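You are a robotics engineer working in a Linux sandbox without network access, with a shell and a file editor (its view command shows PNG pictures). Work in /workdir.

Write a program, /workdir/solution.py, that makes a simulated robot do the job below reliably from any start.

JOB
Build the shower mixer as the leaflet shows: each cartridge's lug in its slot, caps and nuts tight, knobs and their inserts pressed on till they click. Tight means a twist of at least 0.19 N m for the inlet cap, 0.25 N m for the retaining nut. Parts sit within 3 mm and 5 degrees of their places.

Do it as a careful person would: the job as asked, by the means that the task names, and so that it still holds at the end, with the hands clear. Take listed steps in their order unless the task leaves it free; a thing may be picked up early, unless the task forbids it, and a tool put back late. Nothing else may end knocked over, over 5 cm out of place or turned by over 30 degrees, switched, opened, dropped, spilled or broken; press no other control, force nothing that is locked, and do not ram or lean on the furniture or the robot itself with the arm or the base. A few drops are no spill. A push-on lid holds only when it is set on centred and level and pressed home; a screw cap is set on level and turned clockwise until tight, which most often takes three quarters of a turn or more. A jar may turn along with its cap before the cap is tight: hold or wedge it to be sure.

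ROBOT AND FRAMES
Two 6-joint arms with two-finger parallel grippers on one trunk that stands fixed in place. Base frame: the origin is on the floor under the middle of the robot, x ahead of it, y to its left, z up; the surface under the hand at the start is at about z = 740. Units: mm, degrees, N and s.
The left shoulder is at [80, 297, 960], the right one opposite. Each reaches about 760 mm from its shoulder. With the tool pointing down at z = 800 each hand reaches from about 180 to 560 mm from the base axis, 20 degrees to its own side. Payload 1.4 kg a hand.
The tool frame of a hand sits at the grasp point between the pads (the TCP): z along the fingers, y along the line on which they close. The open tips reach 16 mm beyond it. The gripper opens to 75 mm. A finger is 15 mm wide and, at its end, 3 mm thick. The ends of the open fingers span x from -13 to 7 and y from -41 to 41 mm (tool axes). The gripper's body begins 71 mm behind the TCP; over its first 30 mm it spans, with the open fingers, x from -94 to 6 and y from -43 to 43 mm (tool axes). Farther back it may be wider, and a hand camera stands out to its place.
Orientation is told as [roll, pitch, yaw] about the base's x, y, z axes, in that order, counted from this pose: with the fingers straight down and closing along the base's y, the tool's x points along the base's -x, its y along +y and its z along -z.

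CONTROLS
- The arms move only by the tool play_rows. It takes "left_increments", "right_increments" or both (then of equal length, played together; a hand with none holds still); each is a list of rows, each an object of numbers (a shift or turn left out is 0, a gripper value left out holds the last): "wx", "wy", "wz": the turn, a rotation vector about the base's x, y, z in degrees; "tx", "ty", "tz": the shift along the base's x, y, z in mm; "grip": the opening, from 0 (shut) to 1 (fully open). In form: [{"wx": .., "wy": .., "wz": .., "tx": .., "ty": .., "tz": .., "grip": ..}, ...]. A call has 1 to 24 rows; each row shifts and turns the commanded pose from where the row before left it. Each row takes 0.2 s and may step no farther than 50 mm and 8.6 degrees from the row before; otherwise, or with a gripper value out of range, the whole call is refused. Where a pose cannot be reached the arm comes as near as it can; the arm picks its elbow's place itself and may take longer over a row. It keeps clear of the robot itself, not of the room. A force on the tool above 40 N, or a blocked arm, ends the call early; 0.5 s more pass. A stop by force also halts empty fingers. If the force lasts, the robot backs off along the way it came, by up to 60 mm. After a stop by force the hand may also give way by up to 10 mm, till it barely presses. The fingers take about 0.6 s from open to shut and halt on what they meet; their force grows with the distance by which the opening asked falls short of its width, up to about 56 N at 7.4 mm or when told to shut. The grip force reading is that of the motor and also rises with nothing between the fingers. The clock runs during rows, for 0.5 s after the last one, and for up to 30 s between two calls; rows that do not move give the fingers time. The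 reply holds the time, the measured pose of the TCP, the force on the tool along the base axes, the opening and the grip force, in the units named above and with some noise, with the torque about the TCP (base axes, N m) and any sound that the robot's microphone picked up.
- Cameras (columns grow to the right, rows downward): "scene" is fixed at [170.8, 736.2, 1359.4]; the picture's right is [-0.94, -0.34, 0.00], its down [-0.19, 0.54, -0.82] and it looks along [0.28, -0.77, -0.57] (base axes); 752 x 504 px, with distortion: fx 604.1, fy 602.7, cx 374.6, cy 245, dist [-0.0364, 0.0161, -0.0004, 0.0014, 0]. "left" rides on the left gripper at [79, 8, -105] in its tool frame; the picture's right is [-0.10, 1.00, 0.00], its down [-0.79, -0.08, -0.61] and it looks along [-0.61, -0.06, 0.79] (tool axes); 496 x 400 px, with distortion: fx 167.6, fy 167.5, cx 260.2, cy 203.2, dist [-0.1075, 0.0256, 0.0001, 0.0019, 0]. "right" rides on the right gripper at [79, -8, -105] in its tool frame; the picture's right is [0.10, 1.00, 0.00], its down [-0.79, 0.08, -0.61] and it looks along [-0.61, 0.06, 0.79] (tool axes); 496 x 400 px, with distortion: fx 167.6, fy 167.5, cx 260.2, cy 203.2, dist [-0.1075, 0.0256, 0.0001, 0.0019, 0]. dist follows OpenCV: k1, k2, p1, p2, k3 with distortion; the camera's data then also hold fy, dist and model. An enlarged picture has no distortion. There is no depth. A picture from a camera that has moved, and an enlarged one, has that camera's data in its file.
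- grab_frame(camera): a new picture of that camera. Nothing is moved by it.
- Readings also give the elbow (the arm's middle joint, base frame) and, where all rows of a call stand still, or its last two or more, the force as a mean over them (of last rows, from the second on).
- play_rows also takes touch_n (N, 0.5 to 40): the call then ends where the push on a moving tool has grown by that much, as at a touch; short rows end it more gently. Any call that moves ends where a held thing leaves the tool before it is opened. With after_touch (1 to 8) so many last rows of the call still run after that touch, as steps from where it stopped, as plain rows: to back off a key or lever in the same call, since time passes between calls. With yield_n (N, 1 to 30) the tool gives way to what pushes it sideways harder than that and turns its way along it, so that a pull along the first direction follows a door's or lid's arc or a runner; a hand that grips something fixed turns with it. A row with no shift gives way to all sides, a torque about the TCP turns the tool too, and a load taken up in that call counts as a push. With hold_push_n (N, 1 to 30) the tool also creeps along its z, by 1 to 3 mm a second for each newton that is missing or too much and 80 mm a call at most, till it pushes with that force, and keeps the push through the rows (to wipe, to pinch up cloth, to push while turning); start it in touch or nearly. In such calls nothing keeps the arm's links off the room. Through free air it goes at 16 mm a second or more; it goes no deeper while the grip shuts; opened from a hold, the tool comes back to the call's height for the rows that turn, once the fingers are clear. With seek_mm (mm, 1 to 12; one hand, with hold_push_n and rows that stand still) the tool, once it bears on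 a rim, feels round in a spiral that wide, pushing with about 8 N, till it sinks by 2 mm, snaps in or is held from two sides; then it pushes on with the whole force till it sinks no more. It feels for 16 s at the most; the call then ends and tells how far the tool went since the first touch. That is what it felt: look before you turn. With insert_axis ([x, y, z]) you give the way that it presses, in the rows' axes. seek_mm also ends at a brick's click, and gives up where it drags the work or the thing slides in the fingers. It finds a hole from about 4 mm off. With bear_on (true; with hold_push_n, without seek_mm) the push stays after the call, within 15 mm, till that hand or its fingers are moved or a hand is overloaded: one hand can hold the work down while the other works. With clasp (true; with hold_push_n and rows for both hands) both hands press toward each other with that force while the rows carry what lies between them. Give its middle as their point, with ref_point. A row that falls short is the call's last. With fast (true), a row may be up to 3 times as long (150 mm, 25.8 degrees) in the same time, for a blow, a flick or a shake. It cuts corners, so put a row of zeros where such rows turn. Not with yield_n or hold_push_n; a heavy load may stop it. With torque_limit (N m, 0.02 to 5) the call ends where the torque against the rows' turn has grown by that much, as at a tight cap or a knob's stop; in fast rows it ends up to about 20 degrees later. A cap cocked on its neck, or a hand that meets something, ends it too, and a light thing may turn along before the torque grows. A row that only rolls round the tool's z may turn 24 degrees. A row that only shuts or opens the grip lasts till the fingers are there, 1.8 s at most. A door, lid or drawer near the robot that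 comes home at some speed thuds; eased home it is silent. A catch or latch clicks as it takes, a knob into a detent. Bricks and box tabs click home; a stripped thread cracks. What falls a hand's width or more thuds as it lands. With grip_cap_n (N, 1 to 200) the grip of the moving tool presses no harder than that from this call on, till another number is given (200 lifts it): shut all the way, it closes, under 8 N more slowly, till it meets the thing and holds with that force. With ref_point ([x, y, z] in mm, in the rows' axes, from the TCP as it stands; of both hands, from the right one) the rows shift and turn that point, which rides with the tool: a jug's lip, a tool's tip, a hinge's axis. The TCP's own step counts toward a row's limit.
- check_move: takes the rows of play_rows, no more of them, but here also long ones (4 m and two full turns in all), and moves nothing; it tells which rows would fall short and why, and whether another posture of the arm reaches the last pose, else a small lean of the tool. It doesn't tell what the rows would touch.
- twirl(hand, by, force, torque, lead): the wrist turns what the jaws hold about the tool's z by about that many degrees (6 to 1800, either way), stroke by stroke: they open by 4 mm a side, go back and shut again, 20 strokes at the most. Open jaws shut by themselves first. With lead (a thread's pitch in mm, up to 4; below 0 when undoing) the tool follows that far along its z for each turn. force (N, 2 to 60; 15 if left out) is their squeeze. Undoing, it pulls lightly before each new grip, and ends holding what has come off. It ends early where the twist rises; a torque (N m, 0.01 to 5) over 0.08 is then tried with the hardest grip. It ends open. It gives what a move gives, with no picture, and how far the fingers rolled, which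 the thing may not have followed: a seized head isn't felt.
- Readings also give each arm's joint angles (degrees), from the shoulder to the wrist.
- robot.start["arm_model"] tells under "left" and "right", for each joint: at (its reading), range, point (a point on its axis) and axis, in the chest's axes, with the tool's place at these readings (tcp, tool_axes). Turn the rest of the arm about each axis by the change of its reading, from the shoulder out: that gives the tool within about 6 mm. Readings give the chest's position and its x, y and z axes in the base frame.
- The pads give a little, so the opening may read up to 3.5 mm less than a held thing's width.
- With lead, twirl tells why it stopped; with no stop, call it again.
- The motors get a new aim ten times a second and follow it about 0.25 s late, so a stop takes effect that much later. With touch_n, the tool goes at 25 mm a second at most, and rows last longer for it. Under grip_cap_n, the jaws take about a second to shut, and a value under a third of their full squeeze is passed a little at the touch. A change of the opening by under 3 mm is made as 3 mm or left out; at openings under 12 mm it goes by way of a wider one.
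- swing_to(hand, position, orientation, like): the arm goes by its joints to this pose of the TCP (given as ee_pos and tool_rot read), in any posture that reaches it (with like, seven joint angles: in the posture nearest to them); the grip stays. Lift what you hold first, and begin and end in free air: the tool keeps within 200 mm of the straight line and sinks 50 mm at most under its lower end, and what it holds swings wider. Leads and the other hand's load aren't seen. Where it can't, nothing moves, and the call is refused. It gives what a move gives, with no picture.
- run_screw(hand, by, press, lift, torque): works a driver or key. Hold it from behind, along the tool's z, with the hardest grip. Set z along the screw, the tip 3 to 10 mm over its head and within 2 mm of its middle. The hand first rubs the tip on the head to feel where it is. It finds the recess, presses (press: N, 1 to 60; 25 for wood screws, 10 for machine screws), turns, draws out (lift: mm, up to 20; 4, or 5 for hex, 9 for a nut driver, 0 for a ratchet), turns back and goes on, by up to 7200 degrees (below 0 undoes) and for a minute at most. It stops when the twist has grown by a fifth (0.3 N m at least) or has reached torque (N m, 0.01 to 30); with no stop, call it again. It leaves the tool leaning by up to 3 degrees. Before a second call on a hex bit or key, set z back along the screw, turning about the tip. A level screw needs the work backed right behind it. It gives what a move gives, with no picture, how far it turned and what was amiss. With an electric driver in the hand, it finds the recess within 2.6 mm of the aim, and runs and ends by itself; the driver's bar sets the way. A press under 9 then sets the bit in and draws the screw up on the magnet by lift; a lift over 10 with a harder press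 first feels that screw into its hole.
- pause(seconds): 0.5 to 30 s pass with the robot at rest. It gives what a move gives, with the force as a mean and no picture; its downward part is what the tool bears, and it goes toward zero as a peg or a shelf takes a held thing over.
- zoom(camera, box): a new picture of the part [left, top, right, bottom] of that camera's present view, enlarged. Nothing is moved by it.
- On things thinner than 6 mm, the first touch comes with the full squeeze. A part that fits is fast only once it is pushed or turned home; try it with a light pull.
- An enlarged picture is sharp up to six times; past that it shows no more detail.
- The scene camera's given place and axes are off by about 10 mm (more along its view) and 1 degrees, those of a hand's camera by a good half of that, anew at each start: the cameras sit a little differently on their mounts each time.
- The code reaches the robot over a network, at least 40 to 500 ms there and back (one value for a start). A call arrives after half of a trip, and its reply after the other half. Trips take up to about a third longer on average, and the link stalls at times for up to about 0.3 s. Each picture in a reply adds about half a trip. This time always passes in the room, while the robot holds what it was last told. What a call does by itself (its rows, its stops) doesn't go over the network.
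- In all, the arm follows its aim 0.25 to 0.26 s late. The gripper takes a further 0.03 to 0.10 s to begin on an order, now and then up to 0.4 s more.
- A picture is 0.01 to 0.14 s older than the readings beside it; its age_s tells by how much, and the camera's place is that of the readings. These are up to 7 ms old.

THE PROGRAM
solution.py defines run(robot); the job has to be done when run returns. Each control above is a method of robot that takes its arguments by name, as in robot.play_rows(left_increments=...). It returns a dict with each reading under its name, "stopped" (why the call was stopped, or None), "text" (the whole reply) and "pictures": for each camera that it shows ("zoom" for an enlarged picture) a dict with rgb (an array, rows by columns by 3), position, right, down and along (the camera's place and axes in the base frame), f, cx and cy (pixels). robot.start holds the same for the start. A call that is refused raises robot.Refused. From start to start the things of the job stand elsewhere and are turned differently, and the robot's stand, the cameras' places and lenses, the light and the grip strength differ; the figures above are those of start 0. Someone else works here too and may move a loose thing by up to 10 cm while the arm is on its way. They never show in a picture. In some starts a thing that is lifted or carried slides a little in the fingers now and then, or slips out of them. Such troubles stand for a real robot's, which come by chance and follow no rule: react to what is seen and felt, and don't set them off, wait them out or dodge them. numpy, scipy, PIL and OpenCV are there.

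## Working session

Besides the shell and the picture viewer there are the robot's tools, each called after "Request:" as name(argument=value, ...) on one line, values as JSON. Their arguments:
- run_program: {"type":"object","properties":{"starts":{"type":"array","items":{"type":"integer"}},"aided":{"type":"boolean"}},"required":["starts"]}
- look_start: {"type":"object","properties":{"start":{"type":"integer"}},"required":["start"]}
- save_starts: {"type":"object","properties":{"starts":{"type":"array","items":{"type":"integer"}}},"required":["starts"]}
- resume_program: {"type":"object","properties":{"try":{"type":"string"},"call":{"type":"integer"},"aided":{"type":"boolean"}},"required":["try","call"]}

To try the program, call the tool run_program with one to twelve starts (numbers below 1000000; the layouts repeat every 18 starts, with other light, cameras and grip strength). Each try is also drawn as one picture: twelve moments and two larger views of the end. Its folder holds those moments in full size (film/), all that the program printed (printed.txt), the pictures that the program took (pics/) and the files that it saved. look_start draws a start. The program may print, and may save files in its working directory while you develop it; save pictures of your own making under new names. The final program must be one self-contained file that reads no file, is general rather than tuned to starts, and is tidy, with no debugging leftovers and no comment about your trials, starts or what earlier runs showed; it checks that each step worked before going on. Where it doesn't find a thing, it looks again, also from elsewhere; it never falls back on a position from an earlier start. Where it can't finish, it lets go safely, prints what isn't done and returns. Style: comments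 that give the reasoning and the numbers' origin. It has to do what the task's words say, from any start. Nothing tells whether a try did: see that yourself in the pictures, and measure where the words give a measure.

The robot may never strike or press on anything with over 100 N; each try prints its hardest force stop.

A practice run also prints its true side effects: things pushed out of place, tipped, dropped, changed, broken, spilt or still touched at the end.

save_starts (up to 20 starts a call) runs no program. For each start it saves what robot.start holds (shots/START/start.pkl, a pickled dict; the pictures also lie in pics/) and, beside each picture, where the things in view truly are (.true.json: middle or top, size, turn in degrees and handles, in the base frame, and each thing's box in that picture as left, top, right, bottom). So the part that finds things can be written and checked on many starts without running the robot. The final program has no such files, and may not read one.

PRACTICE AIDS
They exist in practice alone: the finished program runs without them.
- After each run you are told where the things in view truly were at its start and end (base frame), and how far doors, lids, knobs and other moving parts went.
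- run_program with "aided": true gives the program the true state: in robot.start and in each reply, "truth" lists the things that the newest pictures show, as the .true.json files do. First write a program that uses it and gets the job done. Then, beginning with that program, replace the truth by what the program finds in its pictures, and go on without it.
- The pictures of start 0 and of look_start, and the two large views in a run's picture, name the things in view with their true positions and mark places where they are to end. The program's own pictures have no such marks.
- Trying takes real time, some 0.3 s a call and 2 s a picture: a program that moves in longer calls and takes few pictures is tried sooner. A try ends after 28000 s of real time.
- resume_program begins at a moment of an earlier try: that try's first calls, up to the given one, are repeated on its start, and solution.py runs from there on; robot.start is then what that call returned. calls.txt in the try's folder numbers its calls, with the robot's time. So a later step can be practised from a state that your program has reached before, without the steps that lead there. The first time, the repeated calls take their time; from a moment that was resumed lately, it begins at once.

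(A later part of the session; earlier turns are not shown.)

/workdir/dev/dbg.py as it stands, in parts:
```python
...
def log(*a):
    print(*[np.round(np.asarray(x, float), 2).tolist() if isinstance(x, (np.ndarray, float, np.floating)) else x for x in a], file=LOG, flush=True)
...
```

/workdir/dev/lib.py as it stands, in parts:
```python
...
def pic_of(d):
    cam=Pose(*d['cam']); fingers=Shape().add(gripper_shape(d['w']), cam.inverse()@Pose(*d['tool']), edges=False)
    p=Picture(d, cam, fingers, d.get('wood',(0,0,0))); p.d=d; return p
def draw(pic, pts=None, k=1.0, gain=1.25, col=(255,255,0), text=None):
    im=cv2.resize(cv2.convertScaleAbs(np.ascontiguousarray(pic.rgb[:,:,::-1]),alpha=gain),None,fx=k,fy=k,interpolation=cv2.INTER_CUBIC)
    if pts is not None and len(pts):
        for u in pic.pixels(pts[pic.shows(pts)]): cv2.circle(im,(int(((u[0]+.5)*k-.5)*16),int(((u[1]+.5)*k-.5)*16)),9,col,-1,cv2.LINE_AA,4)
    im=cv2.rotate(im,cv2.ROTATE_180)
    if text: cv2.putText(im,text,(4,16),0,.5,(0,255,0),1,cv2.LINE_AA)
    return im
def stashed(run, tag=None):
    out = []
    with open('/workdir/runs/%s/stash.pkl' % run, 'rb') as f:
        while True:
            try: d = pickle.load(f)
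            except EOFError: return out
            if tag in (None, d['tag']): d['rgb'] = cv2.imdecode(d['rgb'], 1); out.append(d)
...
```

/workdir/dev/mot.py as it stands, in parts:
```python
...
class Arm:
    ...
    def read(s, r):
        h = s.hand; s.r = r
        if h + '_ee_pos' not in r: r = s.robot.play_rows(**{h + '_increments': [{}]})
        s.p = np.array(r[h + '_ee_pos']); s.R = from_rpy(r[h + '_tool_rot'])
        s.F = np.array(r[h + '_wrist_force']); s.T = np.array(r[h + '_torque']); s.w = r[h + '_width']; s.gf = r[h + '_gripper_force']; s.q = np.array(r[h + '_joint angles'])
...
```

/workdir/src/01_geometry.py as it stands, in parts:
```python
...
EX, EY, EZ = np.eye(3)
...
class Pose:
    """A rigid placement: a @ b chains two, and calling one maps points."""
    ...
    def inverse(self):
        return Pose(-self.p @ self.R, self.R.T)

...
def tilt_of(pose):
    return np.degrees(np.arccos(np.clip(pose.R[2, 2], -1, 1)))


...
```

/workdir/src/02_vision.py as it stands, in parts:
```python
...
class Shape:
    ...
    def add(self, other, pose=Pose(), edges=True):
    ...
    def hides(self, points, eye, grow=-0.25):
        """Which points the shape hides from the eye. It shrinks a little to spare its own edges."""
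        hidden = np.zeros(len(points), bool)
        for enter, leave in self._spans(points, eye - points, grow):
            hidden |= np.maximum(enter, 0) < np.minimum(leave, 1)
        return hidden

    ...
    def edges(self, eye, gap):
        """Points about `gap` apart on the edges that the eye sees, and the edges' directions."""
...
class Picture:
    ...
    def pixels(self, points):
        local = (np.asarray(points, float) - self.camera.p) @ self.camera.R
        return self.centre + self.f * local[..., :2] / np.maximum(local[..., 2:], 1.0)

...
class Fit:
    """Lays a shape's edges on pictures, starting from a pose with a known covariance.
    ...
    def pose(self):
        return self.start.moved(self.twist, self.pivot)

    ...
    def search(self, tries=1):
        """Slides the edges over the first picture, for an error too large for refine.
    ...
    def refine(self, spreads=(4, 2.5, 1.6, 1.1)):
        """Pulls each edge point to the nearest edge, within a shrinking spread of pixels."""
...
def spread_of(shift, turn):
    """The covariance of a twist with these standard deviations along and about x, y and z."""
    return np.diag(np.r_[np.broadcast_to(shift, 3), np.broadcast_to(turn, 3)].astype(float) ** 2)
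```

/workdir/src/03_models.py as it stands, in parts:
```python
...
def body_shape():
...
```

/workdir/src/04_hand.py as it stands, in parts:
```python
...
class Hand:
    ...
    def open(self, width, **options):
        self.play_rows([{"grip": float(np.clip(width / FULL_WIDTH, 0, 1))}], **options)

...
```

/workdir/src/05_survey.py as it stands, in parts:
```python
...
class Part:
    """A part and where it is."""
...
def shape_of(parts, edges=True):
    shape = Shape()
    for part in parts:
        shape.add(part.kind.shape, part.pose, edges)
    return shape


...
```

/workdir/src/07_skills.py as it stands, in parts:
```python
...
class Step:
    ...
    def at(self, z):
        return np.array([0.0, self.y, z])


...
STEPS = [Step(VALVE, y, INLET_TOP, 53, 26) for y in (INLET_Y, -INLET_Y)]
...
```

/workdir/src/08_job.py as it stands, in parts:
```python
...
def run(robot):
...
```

```bash
cd /workdir; cat tmp/ck.py; cat dev/st.sh; dev/st.sh 071_start49 14 | cut -c1-220 | head -40; ls runs | tail -16
```

```text
exec(open('/workdir/dev/lib.py').read())
import os
_src = open('/workdir/dev/dbg.py').read()
exec(_src[_src.index('def _unpack'):_src.index('def checkpoint')]); exec(_src[_src.index('def restore'):_src.index('_do = Job.do')])
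#!/bin/bash
# st.sh RUN step [filter]
awk "/=== STEP $2 /,/=== STEP $(($2+1)) /" runs/$1/log.txt | grep -a -v -E "${3:-^ +\[s|   steered| hold| fix| see | hover|STOP|TEXT| swept| down| shut}" | sed 's/ T $//' | cut -c1-${W:-140}; echo
=== STEP 14 temperature knob call 1154 time 1901.0 cpu 95.13
PICK temperature knob [133.31, 277.61, 0.0] left 41 8.72 -23.53 2.24
 host 0.73 [5.49, -3.03, 1.35, 0.86, 1.7, 0.0] [7.72, 33.19, 106.72]
 SET temperature knob 0 [5.77, 0.99, 2.46] beyond 4.48 [-2.8, 2.2, 3.3] 0.16
 WIG [6.64, 1.65, 3.54] beyond 5.81 [-2.5, 2.0, 1.9] 0.41
 SET temperature knob 0 [6.35, -0.02, 2.52] beyond 4.73 [-3.0, 0.6, 2.0] 0.38
 SET temperature knob 0.8 [6.33, 0.68, 2.47] beyond 4.71 [-0.4, 0.2, 0.8] 0.46
 SET temperature knob -0.8 [8.81, -0.37, 2.64] beyond 5.68 [-2.1, 1.5, 2.3] 0.92
 SET temperature knob 1.6 [7.96, 1.38, 2.66] beyond 5.35 [-0.8, 0.6, 1.8] 1.23
 SET temperature knob -1.6 [5.21, -1.83, 2.43] beyond 4.16 [-2.3, 1.2, 2.2] 0.53
 WIG [5.42, -2.21, 3.45] beyond 5.19 [0.1, 0.2, 0.9] 0.7
TROUBLE the temperature knob would not go into its place
 put 1.82 1.32 [-0.3, -0.5, 1.1]
 inspect 0.25 [-0.67, 2.1, 2.25] 7.82
 inspect 0.23 [-1.19, -0.99, 3.11] 2.06
PICK temperature knob [133.36, 275.93, 0.0] left 41 15.56 -23.55 2.4
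 host 0.61 [-0.14, 0.16, 0.0, -0.25, -0.34, -0.0] [7.11, 33.7, 106.75]
 SET temperature knob 0 [6.47, 0.17, 2.76] beyond 4.88 [-3.0, 1.1, 2.5] 1.09
 SET temperature knob 0 [8.15, 0.46, 2.62] beyond 5.36 [-0.4, 0.8, 2.8] 1.04
 SET temperature knob 0.8 [7.02, -0.27, 2.53] beyond 4.85 [-2.6, 0.2, 2.2] 0.9
 SET temperature knob -0.8 [9.76, -1.81, 2.32] beyond 5.57 [-3.0, 0.7, 1.1] 0.87
TROUBLE the temperature knob has swung round in the fingers
 put 2.21 2.21 [0.0, -0.7, -0.6]
 inspect 0.25 [-0.47, 1.89, 2.0] 8.39
 inspect 0.23 [-1.27, -0.99, 3.52] 1.71
PICK temperature knob [135.47, 274.19, 0.0] left 41 1.4 -23.55 2.29
 host 0.0 [1.54, -0.35, 0.29, 0.48, 0.9, 0.0] [9.9, 32.68, 106.98]
 SET temperature knob 0 [6.55, 0.57, 2.81] beyond 4.94 [-1.1, 0.2, -0.1] 1.84
 SET temperature knob 0 [8.31, 1.23, 2.6] beyond 5.42 [-3.0, 0.8, 2.9] 1.53
 SET temperature knob 0.8 [7.49, 1.24, 2.63] beyond 5.07 [-2.2, 0.2, 2.8] 1.13
 SET temperature knob -0.8 [7.54, -1.33, 2.63] beyond 5.1 [-3.2, 1.1, 1.0] 1.32
 SET temperature knob 1.6 [6.54, 2.29, 2.22] beyond 4.39 [-1.9, 1.0, 1.8] 0.76
 WIG [6.44, 3.1, 3.22] beyond 5.29 [-0.9, -0.7, 1.9] 0.84
 SET temperature knob -1.6 [8.02, -1.49, 2.54] beyond 5.15 [-1.9, 1.4, 1.9] 0.86
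TROUBLE the temperature knob would not go into its place
 put 1.56 0.95 [0.0, -0.1, 1.4]
 inspect 0.26 [-1.31, 2.49, 2.3] 8.24
 inspect 0.24 [-1.38, -0.89, 4.15] 1.62
GIVE UP temperature knob
=== STEP 15 flow knob call 1638 time 2513.8 cpu 146.56
068_start13
069_start24
069_start26
069_start28
069_start29
069_start30
069_start31
069_start32
070_start0
071_start19
071_start21
071_start22
071_start23
071_start33
071_start48
071_start49
```

```bash
cd /workdir; for r in runs/069_* runs/071_*; do n=$(basename $r); echo "== $n"; for s in 6 7; do awk "/=== STEP $s /,/=== STEP $((s+1)) /" $r/log.txt | grep -a " inspect" | tail -1 | cut -c1-110; done; grep -a " host" $r/log.txt | head -8 | sed 's/\[[^]]*\] \[/[/' | tr '\n' ';' | cut -c1-300; echo; done; ls runs/071_start49 | head -40 | tr '\n' ' '
```

```text
== 069_start24
 inspect 0.7 [2.02, -0.67, 0.62] 2.43 T 
 inspect 0.75 [2.06, -1.15, 0.39] 3.0 T 
 host 0.44 [-1.53, 37.62, 106.47]; host 0.7 [-1.28, 37.09, 90.79]; host 0.73 [-0.38, -37.52, 90.91]; host 0.56 [-1.71, 37.89, 106.3]; host 0.63 [-1.25, -36.46, 105.84]; host 0.62 [0.3, 37.27, 122.9]; host 0.69 [-0.04, -36.02, 116.72];

== 069_start26
 inspect 0.66 [1.86, -1.4, -0.55] 2.2 T 
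 inspect 0.71 [1.66, 1.18, 0.35] 2.86 T 
 host 0.47 [-0.5, 37.14, 105.61]; host 0.67 [0.17, 37.51, 90.88]; host 0.72 [-1.06, -37.75, 91.32]; host 0.66 [-0.84, 37.39, 105.38]; host 0.71 [-1.61, -38.19, 105.98]; host 0.62 [-0.2, 37.09, 123.1]; host 0.69 [0.8, -37.97, 116.22];

== 069_start28
 inspect 0.69 [1.17, 0.66, 0.6] 1.63 T 
 inspect 0.68 [2.31, 0.6, 0.42] 2.39 T 
 host 0.45 [-1.43, 36.58, 106.5]; host 0.69 [0.14, 36.83, 91.03]; host 0.71 [-1.17, -36.84, 91.44]; host 0.39 [0.63, 37.19, 106.91]; host 0.73 [-0.78, -36.74, 106.1]; host 0.62 [-1.13, 37.12, 124.13]; host 0.68 [-0.28, -36.7, 117.94];

== 069_start29
 inspect 0.7 [2.09, -1.29, 0.4] 2.73 T 
 inspect 0.72 [1.05, 0.67, 0.32] 1.81 T 
 host 0.43 [-1.57, 37.3, 106.43]; host 0.69 [0.27, 37.97, 90.67]; host 0.7 [-0.2, -37.17, 91.56]; host 0.77 [-1.56, 37.76, 106.22]; host 0.78 [-0.67, -37.41, 106.1]; host 0.64 [-0.03, 37.07, 123.19]; host 0.72 [0.68, -37.69, 117.02];

== 069_start30
 inspect 0.68 [3.51, 1.12, 0.1] 3.64 T 
 inspect 0.74 [2.2, 0.21, -0.03] 2.26 T 
 host 0.7 [-0.45, 36.85, 90.36]; host 0.74 [-0.99, -36.9, 90.7]; host 0.71 [-1.26, 36.17, 105.99]; host 0.71 [1.18, -36.81, 106.04]; host 0.72 [0.5, -37.41, 116.44];

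== 069_start31
 inspect 0.69 [1.93, -0.82, 0.53] 2.25 T 
 inspect 0.73 [1.82, 1.17, 0.96] 3.15 T 
 host 0.48 [-0.89, 37.82, 106.34]; host 0.68 [0.31, 36.63, 91.61]; host 0.74 [-1.32, -36.58, 91.88]; host 0.66 [-1.55, 37.37, 106.61]; host 0.66 [-2.22, -37.74, 106.3]; host 0.64 [-0.25, 36.61, 122.89]; host 0.7 [0.09, -37.33, 116.29];

== 069_start32
 inspect 0.68 [2.61, 1.74, -0.7] 3.31 T 
 inspect 0.74 [1.71, 1.0, 0.6] 2.37 T 
 host 0.41 [0.31, 36.05, 105.75]; host 0.7 [-1.01, 36.78, 91.64]; host 0.72 [-0.93, -36.52, 92.51]; host 0.76 [-0.96, 36.33, 105.37]; host 0.73 [-1.86, -37.39, 106.37]; host 0.62 [-0.38, 37.64, 123.07]; host 0.72 [0.17, -37.4, 116.29];

== 071_start19
 inspect 0.71 [1.45, -0.74, 1.15] 2.07 T 
 inspect 0.69 [2.02, 0.64, 1.04] 2.37 T 
 host 0.5 [-1.67, 38.33, 107.12]; host 0.69 [-0.29, 37.6, 90.82]; host 0.72 [-1.08, -36.62, 91.27]; host 0.76 [-1.93, 37.99, 106.84]; host 0.66 [-1.82, -37.71, 106.52]; host 0.65 [-0.37, 36.87, 123.47]; host 0.69 [-0.11, -37.53, 117.14];

== 071_start21
 inspect 0.7 [2.6, -1.29, 0.55] 2.76 T 
 inspect 0.71 [2.02, 1.8, 1.18] 3.91 T 
 host 0.43 [-0.98, 37.77, 106.44]; host 0.67 [0.16, 36.99, 91.06]; host 0.65 [-0.11, -37.29, 91.6]; host 0.76 [-1.42, 37.54, 106.17]; host 0.69 [-1.99, -37.81, 106.54]; host 0.66 [-0.1, 36.79, 123.41]; host 0.68 [-0.18, -36.97, 116.77];

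== 071_start22
 inspect 0.7 [2.11, -0.98, 0.18] 2.45 T 
 inspect 0.72 [1.01, 0.82, 0.07] 1.91 T 
 host 0.44 [-1.0, 37.1, 106.1]; host 0.67 [0.12, 37.53, 91.03]; host 0.72 [-1.29, -37.22, 91.62]; host 0.37 [-1.12, 37.38, 106.03]; host 0.7 [-0.8, -37.11, 105.91]; host 0.63 [-0.08, 36.67, 123.23]; host 0.67 [0.34, -38.02, 116.76];

== 071_start23
 inspect 0.7 [3.51, 2.64, 2.39] 6.41 T 
 inspect 0.73 [2.38, 1.31, 0.41] 3.51 T 
 host 0.4 [-2.69, 36.12, 107.86]; host 0.69 [-0.04, 36.78, 91.75]; host 0.73 [-1.72, -35.78, 92.02]; host 0.72 [-4.07, 35.5, 108.22]; host 0.73 [-1.16, -36.34, 106.06]; host 0.56 [1.1, 37.14, 122.67]; host 0.73 [0.22, -36.21, 116.65];

== 071_start33
 inspect 0.67 [1.96, -0.42, 0.17] 1.63 T 
 inspect 0.7 [2.59, -1.41, 0.07] 3.8 T 
 host 0.42 [-0.69, 37.49, 105.9]; host 0.68 [-0.64, 37.86, 90.54]; host 0.71 [-1.07, -37.08, 90.78]; host 0.77 [-0.98, 37.14, 105.94]; host 0.54 [-2.76, -34.04, 105.77]; host 0.65 [0.25, 36.67, 123.25]; host 0.69 [0.93, -37.71, 116.41];

== 071_start48
 inspect 0.71 [2.75, 0.87, 1.04] 3.68 T 
 inspect 0.75 [1.85, 0.53, 0.11] 1.86 T 
 host 0.27 [-2.2, 36.55, 106.6]; host 0.26 [-2.27, 37.16, 106.58]; host 0.71 [-0.49, 37.26, 90.4]; host 0.71 [-0.52, -37.27, 91.02]; host 0.7 [-2.09, 36.05, 107.09]; host 0.75 [0.11, -36.9, 106.09]; host 0.71 [-0.24, 36.81, 123.2]; host 0.74 [-0.11, -36.91, 116.86];

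== 071_start49
 inspect 0.68 [1.58, -0.66, -0.59] 1.58 T 
 inspect 0.7 [0.93, 0.29, 0.05] 1.24 T 
 host 0.45 [-0.15, 37.42, 105.42]; host 0.67 [0.32, 36.31, 91.39]; host 0.71 [-0.98, -36.08, 92.02]; host 0.73 [7.72, 33.19, 106.72]; host 0.61 [7.11, 33.7, 106.75]; host 0.0 [9.9, 32.68, 106.98]; host 0.72 [-0.83, -35.61, 105.84]; host 0.18 [1.17, 39.31, 122.28];

calls.txt ck0.pkl ck1.pkl ck10.pkl ck11.pkl ck12.pkl ck13.pkl ck14.pkl ck15.pkl ck16.pkl ck17.pkl ck2.pkl ck3.pkl ck4.pkl ck5.pkl ck6.pkl ck7.pkl ck8.pkl ck9.pkl film film.png log.txt pics printed.txt s001.jpg s002.jpg s003.jpg s004.jpg s005.jpg s006.jpg s007.jpg s008.jpg s009.jpg s010.jpg s011.jpg s012.jpg s013.jpg s014.jpg s015.jpg s016.jpg 
```

```bash
cd /workdir; cat dev/dbg.py; cat dev/lib.py
```

```text
# ---- development hooks (never part of the final program)
import pickle, time, sys, types
LOG = open('log.txt', 'w'); T0 = time.process_time(); RESUME = STOP = None
class G: robot = None; shots = 0; miss = False; stash = 0
def log(*a):
    print(*[np.round(np.asarray(x, float), 2).tolist() if isinstance(x, (np.ndarray, float, np.floating)) else x for x in a], file=LOG, flush=True)
class Spy:
    def __init__(s, robot): s.robot, s.start, s.n, s.last, s.t, s.Refused = robot, robot.start, 0, [], 0, robot.Refused
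    def __getattr__(s, name):
        def call(**k):
            s.n += 1; r = getattr(s.robot, name)(**k); s.t = r.get('time_s', s.t)
            if name == 'play_rows':
                fr, names = sys._getframe(2), []
                while fr and len(names) < 7: names.append(fr.f_code.co_name); fr = fr.f_back
                with open('trace.pkl', 'ab') as f: pickle.dump((s.n, names, k, {a: v for a, v in r.items() if a not in ('pictures', 'truth', 'text')}), f)
            if r.get('truth'): s.last = r['truth']
            odd = [l for l in r.get('text', '').split('\n') if 'heard' in l or 'short' in l or 'slid' in l or 'left the' in l or 'leant' in l]
            if odd: log('   TEXT', s.n, ' '.join(odd)[:250])
            return r
        return call
def spy(robot): G.robot = Spy(robot); return G.robot
def truth(step):
    c = [t for t in G.robot.last if t['name'] in step.kind.name]
    return 'T ' + ' '.join('%s/%s/%s' % ([int(t['centre'][0]), int(t['centre'][1]), t['foot_top_z'][0] - 740], t['yaw'], t['tilt']) for t in c if t['foot_top_z'][0] > 745 or t['tilt'] > 3)
def peek(hand, step):
    G.robot.zoom(camera=hand.side, box=[150, 120, 370, 300]); return truth(step)
def give_up(job, step, part):
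    log('GIVE UP', step.kind.name, truth(step))
    if sum(p.kind.proper is step.kind for p in job.loose + job.fitted) >= sum(s.kind is step.kind for s in STEPS): job.loose.remove(next(p for p in job.loose if p.kind.proper is step.kind))
    job.unfinished = []; job.fitted.append(part or Part(step.kind, Pose(step.at(step.seat))))
def pick_ck(robot):
    def gap(path):
        d = pickle.load(open(path, 'rb')); return sum(np.linalg.norm(h['reading'][1] - robot.start[h['side'] + '_ee_pos']) for h in d['hands'])
    return min(RESUME.split(), key=gap)
def snap(pic, shapes, name):
    im = cv2.convertScaleAbs(np.ascontiguousarray(pic.rgb[:, :, ::-1]), alpha=1.3)
    for sh, pose in shapes:
        pts = pose(sh.edges(pose.inverse()(pic.camera.p), 1.5)[0])
        for u in pic.pixels(pts[pic.shows(pts)]): cv2.circle(im, (int(u[0] * 16), int(u[1] * 16)), 8, (255, 255, 0), -1, cv2.LINE_AA, 4)
    G.shots += 1; im = cv2.rotate(im, cv2.ROTATE_180); cv2.putText(im, '%d %s' % (G.shots, name), (4, 22), 0, .8, (0, 255, 0), 2, cv2.LINE_AA)
    cv2.imwrite('s%03d.jpg' % G.shots, im); log('    [s%d]' % G.shots)
def stash(p, h, tag, **extra):
    with open('stash.pkl', 'ab') as f:
        pickle.dump(dict(rgb=cv2.imencode('.png', p.rgb.astype(np.uint8))[1], f=p.f, cx=p.centre[0], cy=p.centre[1], cam=(p.camera.p, p.camera.R), tool=((p.camera @ h.mount.inverse()).p, (p.camera @ h.mount.inverse()).R), side=h.side, tag=tag, w=h.width, wood=p.wood, all=G.robot.last, **extra), f)
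def _pack(v):
    if isinstance(v, Pose): return ('@pose', v.p, v.R)
    if isinstance(v, Part): return ('@part', v.kind.name, v.pose.p, v.pose.R, v.kind.tilt)
    if isinstance(v, list): return [_pack(x) for x in v]
    return v
def _unpack(v):
    if isinstance(v, tuple) and isinstance(v[0], str):
        return Pose(*v[1:]) if v[0] == '@pose' else Part(next(k for s in STEPS for k in [s.kind] + s.kind.falls if k.name == v[1] and k.tilt == (v[4:] or (0,))[0]), Pose(*v[2:4]))
    return [_unpack(x) for x in v] if isinstance(v, list) else v
def checkpoint(job):
    k = len(job.fitted)
    pickle.dump(dict(n=G.robot.n, hands=[{a: _pack(v) for a, v in h.__dict__.items() if a != 'robot' and a != 'reply'} for h in job.hands], loose=_pack(job.loose), fitted=_pack(job.fitted), leaflet=_pack(job.leaflet), busy=job.busy and job.busy.side), open('ck%d.pkl' % k, 'wb'))
    if k == STOP: raise RuntimeError('dev stop')
    log('=== STEP', k, STEPS[k].kind.name, 'call', G.robot.n, 'time', G.robot.t, 'cpu', time.process_time() - T0)
def restore(path, robot=None):
    d = pickle.load(open(path, 'rb')); job = Job.__new__(Job); job.hands = []
    for st in d['hands']:
        h = Hand.__new__(Hand); h.__dict__.update({k: _unpack(v) for k, v in st.items()}); h.robot = robot; h.clicked = False; h.stand, h.errors[18:] = h.stand.moved(h.errors[18:], np.zeros(3)), 0; job.hands.append(h)
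    job.mistaken, job.unfinished, job.leaflet = [], [], _unpack(d.get('leaflet', Pose(110 * EX)))
    job.loose, job.fitted = _unpack(d['loose']), _unpack(d['fitted']); job.busy = next((h for h in job.hands if h.side == d['busy']), None)
    if robot: robot.n = d['n']
    return job
_do = Job.do
def _guarded(self, step):
    try: _do(self, step)
    except Exception:
        import traceback; log('CRASH', traceback.format_exc()[-700:]); G.crashes = getattr(G, 'crashes', 0) + 1
        if G.crashes > 3: raise
        with suppress(Exception): self.recover()
        give_up(self, step, None)
Job.do = _guarded
def dev_run(robot):
    robot = spy(robot)
    try:
        if robot.start['time_s'] > 5: restore(pick_ck(robot), robot).carry_on()
        else: Job(robot).build()
        log('ALL DONE', G.robot.n, G.robot.t)
    except Exception:
        import traceback; log('END', traceback.format_exc())
import sys, glob, pickle, time
sys.path.insert(0,'/workdir/dev'); from mont import mont
def log(*a): print(*[np.round(np.asarray(x,float), 2).tolist() if isinstance(x, (np.ndarray, float, np.floating)) else x for x in a])
for _f in sorted(glob.glob('/workdir/src/0*.py')): exec(compile(open(_f).read(), _f, 'exec'))
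np.set_printoptions(precision=2, suppress=True, linewidth=200)
def pic_of(d):
    cam=Pose(*d['cam']); fingers=Shape().add(gripper_shape(d['w']), cam.inverse()@Pose(*d['tool']), edges=False)
    p=Picture(d, cam, fingers, d.get('wood',(0,0,0))); p.d=d; return p
def draw(pic, pts=None, k=1.0, gain=1.25, col=(255,255,0), text=None):
    im=cv2.resize(cv2.convertScaleAbs(np.ascontiguousarray(pic.rgb[:,:,::-1]),alpha=gain),None,fx=k,fy=k,interpolation=cv2.INTER_CUBIC)
    if pts is not None and len(pts):
        for u in pic.pixels(pts[pic.shows(pts)]): cv2.circle(im,(int(((u[0]+.5)*k-.5)*16),int(((u[1]+.5)*k-.5)*16)),9,col,-1,cv2.LINE_AA,4)
    im=cv2.rotate(im,cv2.ROTATE_180)
    if text: cv2.putText(im,text,(4,16),0,.5,(0,255,0),1,cv2.LINE_AA)
    return im
def stashed(run, tag=None):
    out = []
    with open('/workdir/runs/%s/stash.pkl' % run, 'rb') as f:
        while True:
            try: d = pickle.load(f)
            except EOFError: return out
            if tag in (None, d['tag']): d['rgb'] = cv2.imdecode(d['rgb'], 1); out.append(d)
def truth_of(start):
    import json; seen = {}
    for f in glob.glob('/workdir/shots/%d/pics/*.true.json' % (start % 18)):
        d = json.load(open(f)); d = d if isinstance(d, list) else d['things']
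        for t in d: seen[(t['name'], tuple(t['centre']))] = t
    return list(seen.values())
def traced(run):
    out = []
    with open('/workdir/runs/%s/trace.pkl' % run, 'rb') as f:
        while True:
            try: out.append(pickle.load(f))
            except EOFError: return out
def moves(run):
    """per call: side, name, true command angles before/after, readings before/after, wrench"""
    cmd, q, out = {}, {}, []
    def reading(r, side): return Pose(r[side + '_ee_pos'], Rotation.from_euler('xyz', r[side + '_tool_rot'], degrees=True).as_matrix() @ TOOL_DOWN)
    for n, names, k, r in traced(run):
        if not cmd:
            for side in ('left', 'right'): cmd[side] = None; q[side] = arm_angles(side, reading(r, side))
        for side in ('left', 'right'):
            rows = k.get(side + '_increments')
            if not rows: continue
            if cmd[side] is None:
                st = pickle.load(open('/workdir/shots/%s/start.pkl' % run.split('start')[1], 'rb')); cmd[side] = reading(st, side)
            c0 = arm_angles(side, cmd[side])
            for row in rows: cmd[side] = cmd[side].moved(np.array([row.get(a, 0) for a in ROW_KEYS]))
            if r['stopped']: cmd[side] = reading(r, side)
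            q1 = arm_angles(side, reading(r, side))
            out.append(dict(n=n, side=side, names=names, c0=c0, c1=arm_angles(side, cmd[side]), q0=q[side], q1=q1, F=np.r_[r[side + '_wrist_force'], r[side + '_torque']], rows=len(rows), r=r)); q[side] = q1
    return out
def snap(*a): pass
```

```bash
cd /workdir; awk "/=== STEP 14 /,/ host /" runs/071_start49/log.txt | tail -8 | cut -c1-200; awk "/=== STEP 15 /,/ host /" runs/071_start33/log.txt | tail -5 | cut -c1-200; cat dev/show.py
```

```text
   steered 2 [-0.2, -0.52, 0.86] 0.39
 down [0.28, 0.51, -0.79, -0.05, 0.38, 0.09] [-2.3, -0.2, 0.3]
 shut 40.9 53.7
 hold 0.65 0.65 [0.51, 0.05, -1.19, -0.03, 0.03, 0.02] 40.9
 fix left 0.65 1299 [0.9, -1.05, 1.63, -0.1, -0.11, -0.23]
 hold 0.61 0.61 [0.26, -0.16, -0.2, -0.01, 0.03, 0.01] 40.9
    [s116]
 host 0.73 [5.49, -3.03, 1.35, 0.86, 1.7, 0.0] [7.72, 33.19, 106.72]
 fix left 0.61 1449 [0.49, 1.64, 1.39, -0.12, -0.13, 0.08]
 hold 0.4 0.71 [5.87, -0.73, 11.36, 1.47, -0.45, -1.38] 39.5
    [s107]
    [s108]
 host 0.54 [-0.43, 0.69, -0.02, -1.2, -0.87, -0.0] [-2.76, -34.04, 105.77]
import sys, cv2, numpy as np
d = sys.argv[1]; ns = [int(a) for a in sys.argv[2:]]
ims = [cv2.imread('/workdir/runs/%s/s%03d.jpg' % (d, n)) for n in ns]
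ims = [i for i in ims if i is not None]
cols = min(len(ims), 4 if len(ims) > 9 else 3 if len(ims) != 4 else 2); h, w = ims[0].shape[:2]
s = min(1, 1200 / (cols * w)); w, h = int(w * s), int(h * s)
ims = [cv2.resize(i, (w, h), interpolation=cv2.INTER_AREA) for i in ims]
while len(ims) % cols: ims.append(np.zeros_like(ims[0]))
cv2.imwrite('/workdir/tmp/m.png', np.vstack([np.hstack(ims[i:i + cols]) for i in range(0, len(ims), cols)]))
```

```bash
cd /workdir; python3 - <<'E'
import cv2, numpy as np
a=cv2.imread('runs/071_start49/s116.jpg'); b=cv2.imread('runs/071_start33/s108.jpg')
cv2.imwrite('tmp/m.png', np.hstack([a,b]))
print(a.shape)
E
```

```text
(394, 496, 3)
```

View /workdir/tmp/m.png

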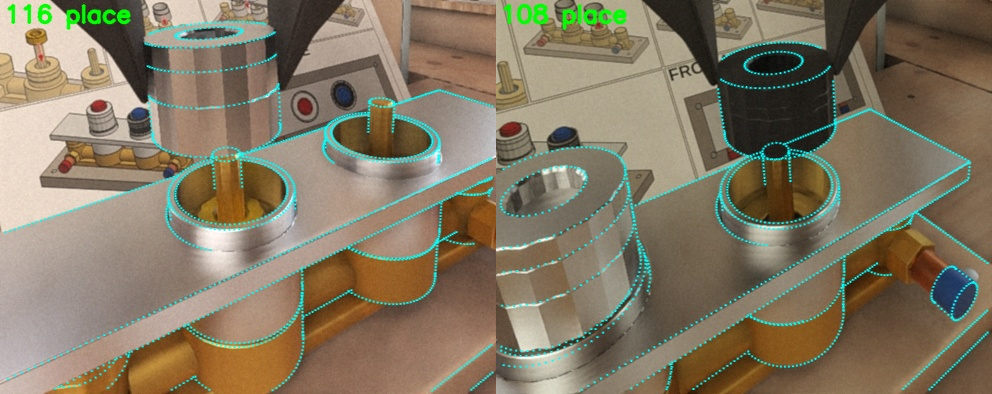

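```bash
cd /workdir; for r in runs/05[5-9]_* runs/06[0-8]_*; do for s in 6 7; do awk "/=== STEP $s /,/=== STEP $((s+1)) /" $r/log.txt 2>/dev/null | grep -a " inspect.*T \[" | tail -1 | cut -c1-110 | sed "s/^/$(basename $r) $s/"; done; done | head -50; for r in runs/071_start23 runs/071_start49; do grep -a -i -E "cartridge" $r/printed.txt | head; done; ls runs/071_start23 | grep -v -E "^s[0-9]|^ck"
```

```text
055_start11 6 inspect 0.7 [1.73, -1.41, 0.38] 2.15 T [519, 77, 26.0]/-90.0/1
055_start11 7 inspect 0.27 [-2.91, -2.81, 12.53] 0.98 T [505, -6, 42.0]/129.0/105
055_start13 6 inspect 0.68 [1.43, -1.31, 0.78] 2.24 T [568, 77, 26.0]/-90.0/1
055_start13 7 inspect 0.27 [-4.17, -1.39, 16.94] 6.77 T [552, -6, 54.0]/95.0/78
055_start15 6 inspect 0.65 [2.17, -0.76, 0.16] 1.93 T [518, 127, 26.0]/-91.0/1
055_start15 7 inspect 0.68 [0.62, 0.76, 5.16] 4.1 T [519, 51, 43.0]/-97.0/5
055_start16 6 inspect 0.69 [1.6, -0.73, 0.29] 1.33 T [519, 27, 26.0]/-90.0/1
055_start16 7 inspect 0.65 [0.02, -0.27, 1.2] 0.6 T [519, -47, 38.0]/-92.0/1
055_start17 6 inspect 0.61 [1.46, -1.52, -0.18] 1.2 T [519, 27, 26.0]/-91.0/1
055_start17 7 inspect 0.71 [2.14, 0.85, 1.01] 2.81 T [519, -48, 38.0]/-89.0/1
055_start6 6 inspect 0.69 [2.15, -0.71, 0.13] 2.08 T [519, 127, 26.0]/-88.0/1
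055_start6 7 inspect 0.25 [-2.26, 0.49, 2.48] 3.54 T [577, 26, -1.0]/26.0/76
055_start7 6 inspect 0.68 [2.48, -1.63, -0.11] 3.03 T [518, 27, 26.0]/-87.0/0
055_start7 7 inspect 0.73 [1.39, 1.42, 0.96] 2.79 T [518, -47, 38.0]/-91.0/0
055_start9 6 inspect 0.65 [1.22, -1.23, 1.21] 1.79 T [519, 27, 26.0]/-88.0/2
055_start9 7 inspect 0.74 [1.28, 0.64, 0.52] 1.84 T [519, -47, 38.0]/-92.0/1
calls.txt
film
film.png
log.txt
pics
printed.txt
solution.py
stash.pkl
trace.pkl
```

```bash
cd /workdir; cat > tmp/t80.py <<'E'
exec(open('/workdir/tmp/ck.py').read())
import multiprocessing as mp
def fitted_of(d):
    return [Part(s.kind, Pose(*pr)) for s, pr in zip(STEPS, d['fitted'])]
def one(run):
    out=[]
    for d in stashed(run,'inspect'):
        if d['step'] not in (6,7): continue
        step=STEPS[d['step']]; kind=step.kind; pic=pic_of(d); mixer=body_shape().add(shape_of(fitted_of(d)))
        res=[]
        for tilt, piv in ((3,None),(0.7,50),(0.3,50)):
            best=(0,None)
            for z in np.linspace(step.seat, step.rim, int((step.rim - step.seat) / 4) + 2):
                fit = Fit([pic], kind.shape, Pose(step.at(z)), spread_of((0.4, 0.4, 2), (tilt, tilt, 0.5)) if piv is None else spread_of((0.25,0.25,2),(tilt,tilt,0.5)), step.at(z + kind.height / 2 if piv is None else piv), mixer).search().refine()
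                if fit.support>best[0]: best=(fit.support,fit.pose)
            p=best[1]
            res.append('%.2f z%5.1f t%.1f top %5.1f %5.1f'%(best[0],p.p[2]-step.seat,tilt_of(p),*(p(kind.height*EZ)-step.at(0))[:2]))
        out.append('%s %d %s | '%(run[4:],d['step'],d['side'][0])+' | '.join(res))
    return out
runs=[os.path.basename(r) for r in sorted(glob.glob('runs/071_*')+glob.glob('runs/069_*'))]
with mp.Pool(4) as P:
    for o in P.map(one,runs):
        for l in o:
            if float(l.split('z')[1][:5])<9: print(l)
E
nproc; time python3 tmp/t80.py
```

```text
2
start24 6 l | 0.70 z  0.6 t2.4 top  -1.1   0.6 | 0.70 z  0.6 t1.5 top  -0.9   0.5 | 0.68 z -0.2 t0.7 top  -0.1   0.1
start24 7 l | 0.75 z  0.4 t3.0 top  -1.0   0.7 | 0.73 z  0.3 t1.5 top  -0.8   0.6 | 0.73 z  0.1 t0.8 top  -0.4   0.3
start26 6 l | 0.66 z -0.5 t2.2 top  -0.4   0.7 | 0.64 z -0.5 t1.4 top  -0.4   0.6 | 0.63 z -1.1 t0.6 top   0.3   0.2
start26 7 r | 0.71 z  0.3 t2.9 top  -1.0  -0.9 | 0.71 z  0.7 t1.7 top  -1.3  -1.1 | 0.69 z -0.4 t0.7 top  -0.3  -0.3
start28 6 r | 0.27 z  5.2 t3.7 top  -0.9  -2.2 | 0.25 z  1.6 t2.2 top  -2.6  -1.2 | 0.23 z  1.7 t1.1 top  -1.9  -1.0
start28 6 l | 0.29 z  1.7 t0.7 top  -2.4   0.7 | 0.25 z  0.6 t0.2 top  -0.0   0.4 | 0.20 z 33.3 t1.2 top  -2.5  -0.3
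start28 6 r | 0.69 z  0.6 t1.6 top  -0.9  -0.2 | 0.69 z  0.3 t0.9 top  -0.6  -0.0 | 0.67 z -0.5 t0.2 top   0.1   0.3
start28 7 r | 0.68 z  0.4 t2.4 top  -0.4  -0.1 | 0.66 z  0.0 t0.5 top  -0.1   0.0 | 0.66 z -0.3 t0.1 top   0.2   0.1
start29 6 l | 0.70 z  0.4 t2.7 top  -0.8   1.1 | 0.69 z  0.3 t1.7 top  -0.6   1.0 | 0.68 z -0.6 t0.7 top   0.4   0.5
start29 7 r | 0.72 z  0.3 t1.8 top  -0.9  -0.2 | 0.72 z  0.7 t1.6 top  -1.2  -0.5 | 0.70 z -0.1 t0.7 top  -0.4   0.1
start30 6 r | 0.68 z  0.1 t3.6 top  -1.3  -0.6 | 0.66 z  0.7 t2.2 top  -1.9  -0.8 | 0.64 z  1.1 t0.2 top  -0.1  -0.2
start30 7 r | 0.74 z -0.0 t2.3 top  -0.3  -0.7 | 0.72 z  0.2 t1.3 top  -0.5  -0.7 | 0.71 z -0.5 t0.4 top   0.2  -0.5
start31 6 l | 0.69 z  0.5 t2.3 top  -0.7   0.9 | 0.68 z  0.5 t1.3 top  -0.6   0.8 | 0.66 z -0.4 t0.5 top   0.4   0.4
start31 7 r | 0.70 z  8.8 t0.3 top   0.6  -0.1 | 0.70 z  8.9 t0.3 top   0.5  -0.2 | 0.70 z  8.9 t0.2 top   0.4  -0.2
start31 7 r | 0.73 z  1.0 t3.1 top  -1.1  -1.2 | 0.71 z  0.6 t1.2 top  -0.6  -0.9 | 0.70 z -0.1 t0.6 top   0.1  -0.4
start32 6 r | 0.68 z -0.7 t3.3 top  -1.6  -0.2 | 0.67 z -0.5 t2.2 top  -1.6  -0.2 | 0.64 z -1.8 t0.7 top  -0.5   0.5
start32 7 r | 0.74 z  0.6 t2.4 top  -0.5  -0.8 | 0.73 z  0.6 t1.1 top  -0.5  -0.8 | 0.72 z  0.0 t0.6 top   0.2  -0.4
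start19 6 l | 0.71 z  1.1 t2.1 top  -0.7   1.2 | 0.71 z  1.5 t1.4 top  -0.8   1.3 | 0.68 z  0.1 t0.6 top   0.5   0.5
start19 7 r | 0.69 z  1.0 t2.4 top  -0.4  -0.8 | 0.68 z  0.9 t0.6 top  -0.3  -0.8 | 0.68 z  0.7 t0.5 top   0.0  -0.6
start21 6 l | 0.70 z  0.6 t2.8 top  -0.5   0.9 | 0.68 z  0.7 t1.4 top  -0.6   0.9 | 0.66 z -0.4 t0.5 top   0.5   0.4
start21 7 r | 0.69 z  1.4 t4.4 top  -1.9  -1.4 | 0.67 z  0.7 t1.6 top  -1.3  -1.0 | 0.66 z -0.5 t0.4 top  -0.1  -0.2
start21 7 r | 0.68 z  1.3 t4.4 top  -1.9  -1.3 | 0.66 z  0.5 t1.5 top  -1.2  -0.8 | 0.65 z -0.6 t0.3 top  -0.0  -0.0
start21 7 r | 0.69 z  1.4 t4.1 top  -1.9  -1.1 | 0.68 z  0.6 t1.4 top  -1.3  -0.7 | 0.66 z -0.4 t0.3 top  -0.1   0.0
start21 7 r | 0.70 z  1.5 t4.4 top  -2.0  -1.5 | 0.67 z  0.7 t1.6 top  -1.3  -1.0 | 0.65 z -0.5 t0.3 top   0.0  -0.2
start21 7 r | 0.71 z  1.2 t3.9 top  -1.5  -1.2 | 0.69 z  0.5 t1.4 top  -1.0  -0.7 | 0.67 z -0.2 t0.5 top  -0.1  -0.2
start22 6 l | 0.70 z  0.2 t2.4 top  -1.0   0.4 | 0.69 z  0.7 t2.0 top  -1.5   0.6 | 0.66 z -0.7 t0.6 top  -0.0  -0.1
start22 7 r | 0.72 z  0.1 t1.9 top  -0.8  -0.6 | 0.72 z  0.7 t1.7 top  -1.3  -0.9 | 0.69 z -0.2 t0.6 top  -0.3  -0.3
start23 6 r | 0.72 z  1.8 t6.3 top  -4.0  -0.9 | 0.68 z  0.9 t3.3 top  -3.1  -0.3 | 0.65 z  1.0 t0.6 top  -0.7   0.9
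start23 6 r | 0.68 z  2.1 t6.8 top  -4.2  -1.7 | 0.65 z  0.8 t0.5 top  -0.5   0.4 | 0.61 z  0.8 t0.5 top  -0.4   0.4
start23 6 r | 0.72 z  1.3 t5.9 top  -3.3  -1.2 | 0.69 z  1.8 t3.7 top  -3.5  -1.3 | 0.64 z  0.8 t0.3 top  -0.3   0.3
start23 6 r | 0.72 z  2.0 t6.6 top  -4.0  -1.7 | 0.69 z  1.3 t3.4 top  -3.2  -1.1 | 0.66 z  0.9 t0.3 top  -0.4   0.4
start23 6 r | 0.70 z  2.4 t6.4 top  -4.2  -1.9 | 0.68 z  1.1 t3.1 top  -2.9  -1.1 | 0.65 z  0.8 t0.2 top  -0.3   0.3
start23 7 r | 0.73 z  0.4 t3.5 top  -1.7   0.4 | 0.71 z  0.3 t1.7 top  -1.6   0.5 | 0.69 z -0.6 t0.7 top  -0.5   0.8
start33 6 l | 0.67 z  0.2 t1.6 top  -0.2   0.3 | 0.66 z  0.8 t1.0 top  -0.7   0.5 | 0.64 z -0.2 t0.3 top   0.3   0.1
start33 7 l | 0.70 z  0.1 t3.8 top  -1.3   0.8 | 0.68 z  0.8 t2.2 top  -2.0   1.2 | 0.67 z -1.2 t0.3 top  -0.1   0.1
start48 6 r | 0.71 z  1.0 t3.7 top  -2.1  -0.8 | 0.70 z  0.9 t2.0 top  -1.9  -0.7 | 0.68 z -0.9 t0.6 top  -0.1  -0.0
start48 7 r | 0.75 z  0.1 t1.9 top  -0.3  -0.1 | 0.75 z  0.6 t1.3 top  -0.7  -0.2 | 0.74 z -0.1 t0.4 top   0.0  -0.0
start49 6 l | 0.68 z -0.6 t1.6 top  -0.1   0.7 | 0.66 z -0.4 t1.2 top  -0.2   0.8 | 0.66 z -0.9 t0.6 top   0.4   0.5
start49 7 r | 0.70 z  0.1 t1.2 top  -0.1  -0.8 | 0.71 z  0.4 t1.0 top  -0.4  -1.0 | 0.69 z -0.0 t0.5 top   0.1  -0.7
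real	0m46.338s
user	1m23.527s
sys	0m1.411s
```

```bash
cd /workdir; cat > tmp/t81.py <<'E'
exec(open('/workdir/tmp/ck.py').read())
ims=[]
for run,k,i in (('071_start23',6,-1),('071_start21',7,-1),('071_start22',6,-1)):
    d=[d for d in stashed(run,'inspect') if d['step']==k][i]
    step=STEPS[k]; pic=pic_of(d); sh=step.kind.shape; pose=Pose(step.at(step.seat))
    mixer=body_shape()
    pts=pose(sh.edges(pose.inverse()(pic.camera.p),1.5)[0]); pts=pts[~mixer.hides(pts,pic.camera.p)]
    pts=np.vstack([pts,mixer.edges(pic.camera.p,1.5)[0]])
    u=pic.size-1-pic.pixels(step.at(80)); 
    im=draw(pic,pts,k=3); x,y=(u*3).astype(int); im=np.pad(im,((300,300),(300,300),(0,0)))
    ims.append(im[y+60:y+540,x+100:x+500]); print(pic.camera.p)
cv2.imwrite('tmp/m.png',np.hstack(ims))
E
python3 tmp/t81.py
```

```text
[-115.69  -23.68  216.01]
[-126.03 -116.45  214.34]
[-108.88   92.95  210.7 ]
```

View /workdir/tmp/m.png

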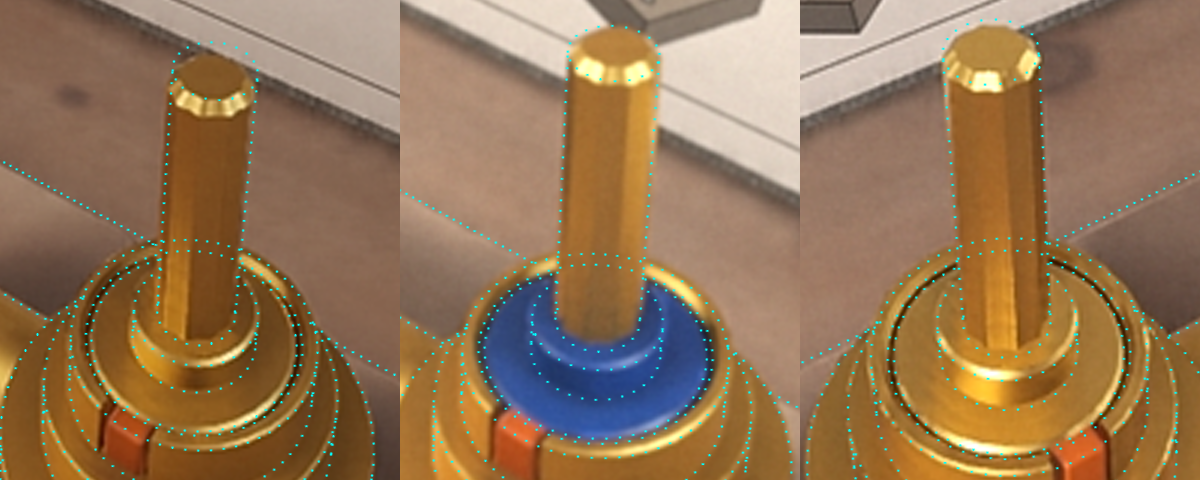

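```bash
cd /workdir; python3 - <<'E'
import glob,re,numpy as np,collections
D=collections.defaultdict(list)
for r in sorted(glob.glob('runs/071_*')+glob.glob('runs/069_*')):
    t=open(r+'/log.txt',errors='ignore').read()
    for blk in t.split('=== STEP ')[1:]:
        k=int(blk.split()[0])
        if 'GIVE UP' in blk: continue
        m=re.findall(r' inspect ([\d.]+) \[([^\]]*)\] ([\d.]+)',blk)
        if m: D[k].append((float(m[-1][0]),*map(float,m[-1][1].split(',')),float(m[-1][2]),len(m)))
        m=re.findall(r' depth ([\d.]+) \[([^\]]*)\]',blk)
        if m: D[k].append((float(m[-1][0]),0,0,float(m[-1][1].split(',')[2]),0,len(m)))
np.set_printoptions(precision=2,suppress=True,linewidth=200)
for k in sorted(D):
    a=np.array(D[k]); print(k,'sup %.2f..%.2f'%(a[:,0].min(),a[:,0].max()),'x %.1f..%.1f y %.1f..%.1f'%(a[:,1].min(),a[:,1].max(),a[:,2].min(),a[:,2].max()),'z %.1f..%.1f mean %.1f'%(a[:,3].min(),a[:,3].max(),a[:,3].mean()),'tilt max %.1f mean %.1f'%(a[:,4].max(),a[:,4].mean()),'n',a[:,5].astype(int))
E
grep -n "SURE =" src/*.py
```

```text
0 sup 0.05..0.23 x 0.0..0.0 y 0.0..0.0 z 25.5..27.5 mean 26.5 tilt max 0.0 mean 0.0 n [1 1 1 1 1 1 1 1 1 1 1 1 1]
1 sup 0.10..0.24 x 0.0..0.0 y 0.0..0.0 z 24.0..28.5 mean 26.1 tilt max 0.0 mean 0.0 n [1 1 1 1 1 1 1 1 1 1 1 1 1 1]
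2 sup 0.52..0.57 x 0.0..0.0 y 0.0..0.0 z 41.5..43.0 mean 41.9 tilt max 0.0 mean 0.0 n [1 1 2 1 1 1 1 1 1 1 1 1 1 1]
3 sup 0.51..0.58 x 0.0..0.0 y 0.0..0.0 z 41.5..43.5 mean 42.1 tilt max 0.0 mean 0.0 n [1 1 1 1 1 1 6 1 1 1 1 1 1 1]
4 sup 0.62..0.75 x 0.1..0.4 y 0.1..0.6 z 0.1..1.2 mean 0.7 tilt max 0.9 mean 0.6 n [2 2 2 2 2 2 2 2 2 2 2 2 2 2]
5 sup 0.63..0.72 x -0.1..0.7 y -0.6..0.0 z -0.0..1.4 mean 0.9 tilt max 1.3 mean 0.8 n [2 2 4 2 2 2 2 2 2 2 2 2 2 2]
6 sup 0.66..0.71 x 1.2..3.5 y -1.4..1.7 z -0.7..1.1 mean 0.3 tilt max 3.7 mean 2.5 n [2 2 4 2 2 2 2 2 2 2 2 2 2]
7 sup 0.68..0.75 x 0.9..2.6 y -1.4..1.8 z -0.0..1.2 mean 0.4 tilt max 3.9 mean 2.6 n [2 2 2 2 2 2 2 2 6 2 2 2 2 2]
8 sup 0.65..0.75 x -0.8..0.1 y -0.3..1.0 z 0.5..1.9 mean 0.9 tilt max 0.9 mean 0.4 n [2 2 2 2 2 3 2 2 2 2 4 2 2 2]
9 sup 0.69..0.77 x -1.0..-0.1 y -0.5..0.5 z 0.8..2.1 mean 1.4 tilt max 1.2 mean 0.5 n [2 2 2 2 2 2 2 2 2 2 2 2 2 2]
10 sup 0.64..0.76 x -1.4..-0.2 y -0.3..1.0 z 0.1..2.2 mean 1.0 tilt max 2.5 mean 1.7 n [1 1 1 1 1 1 1 1 1 1 1 3 1]
11 sup 0.67..0.75 x -1.2..0.5 y -0.2..0.9 z 0.1..1.8 mean 1.0 tilt max 0.8 mean 0.4 n [1 1 3 1 1 1 1 1 1 1 1 1 1 1]
12 sup 0.68..0.75 x -1.0..0.4 y -1.0..0.9 z 0.4..2.5 mean 1.4 tilt max 0.5 mean 0.4 n [3 1 1 1 1 1 1 1 1 1 3 1 1 1]
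13 sup 0.68..0.76 x 1.1..2.0 y -1.1..0.9 z -0.6..0.7 mean -0.1 tilt max 2.5 mean 1.0 n [1 1 1 1 1 1 1 1 1 1 1 1 1 1]
14 sup 0.60..0.70 x -0.9..0.3 y -0.3..0.6 z 0.1..1.4 mean 0.7 tilt max 1.6 mean 1.1 n [1 1 1 1 1 1 1 1 1 1 1 1 3]
15 sup 0.62..0.74 x -0.6..0.2 y -0.9..0.6 z -0.6..0.8 mean -0.1 tilt max 1.4 mean 0.9 n [1 1 1 1 1 3 1 1 1 1 1 1 1 1]
16 sup 0.58..0.66 x -0.5..0.6 y -0.1..0.9 z -0.3..1.1 mean 0.4 tilt max 0.8 mean 0.5 n [1 1 2 1 1 2 1 1 1 1 1 1]
17 sup 0.55..0.66 x -1.1..0.2 y -0.8..0.5 z -0.6..1.7 mean 0.5 tilt max 0.7 mean 0.4 n [1 1 1 1 1 1 1 1 1 1 1 1 1 1]
src/05_survey.py:98:SURE = 0.42     # a part's own edges rate 0.5 to 0.8; knots, shadows and other parts mostly less
```

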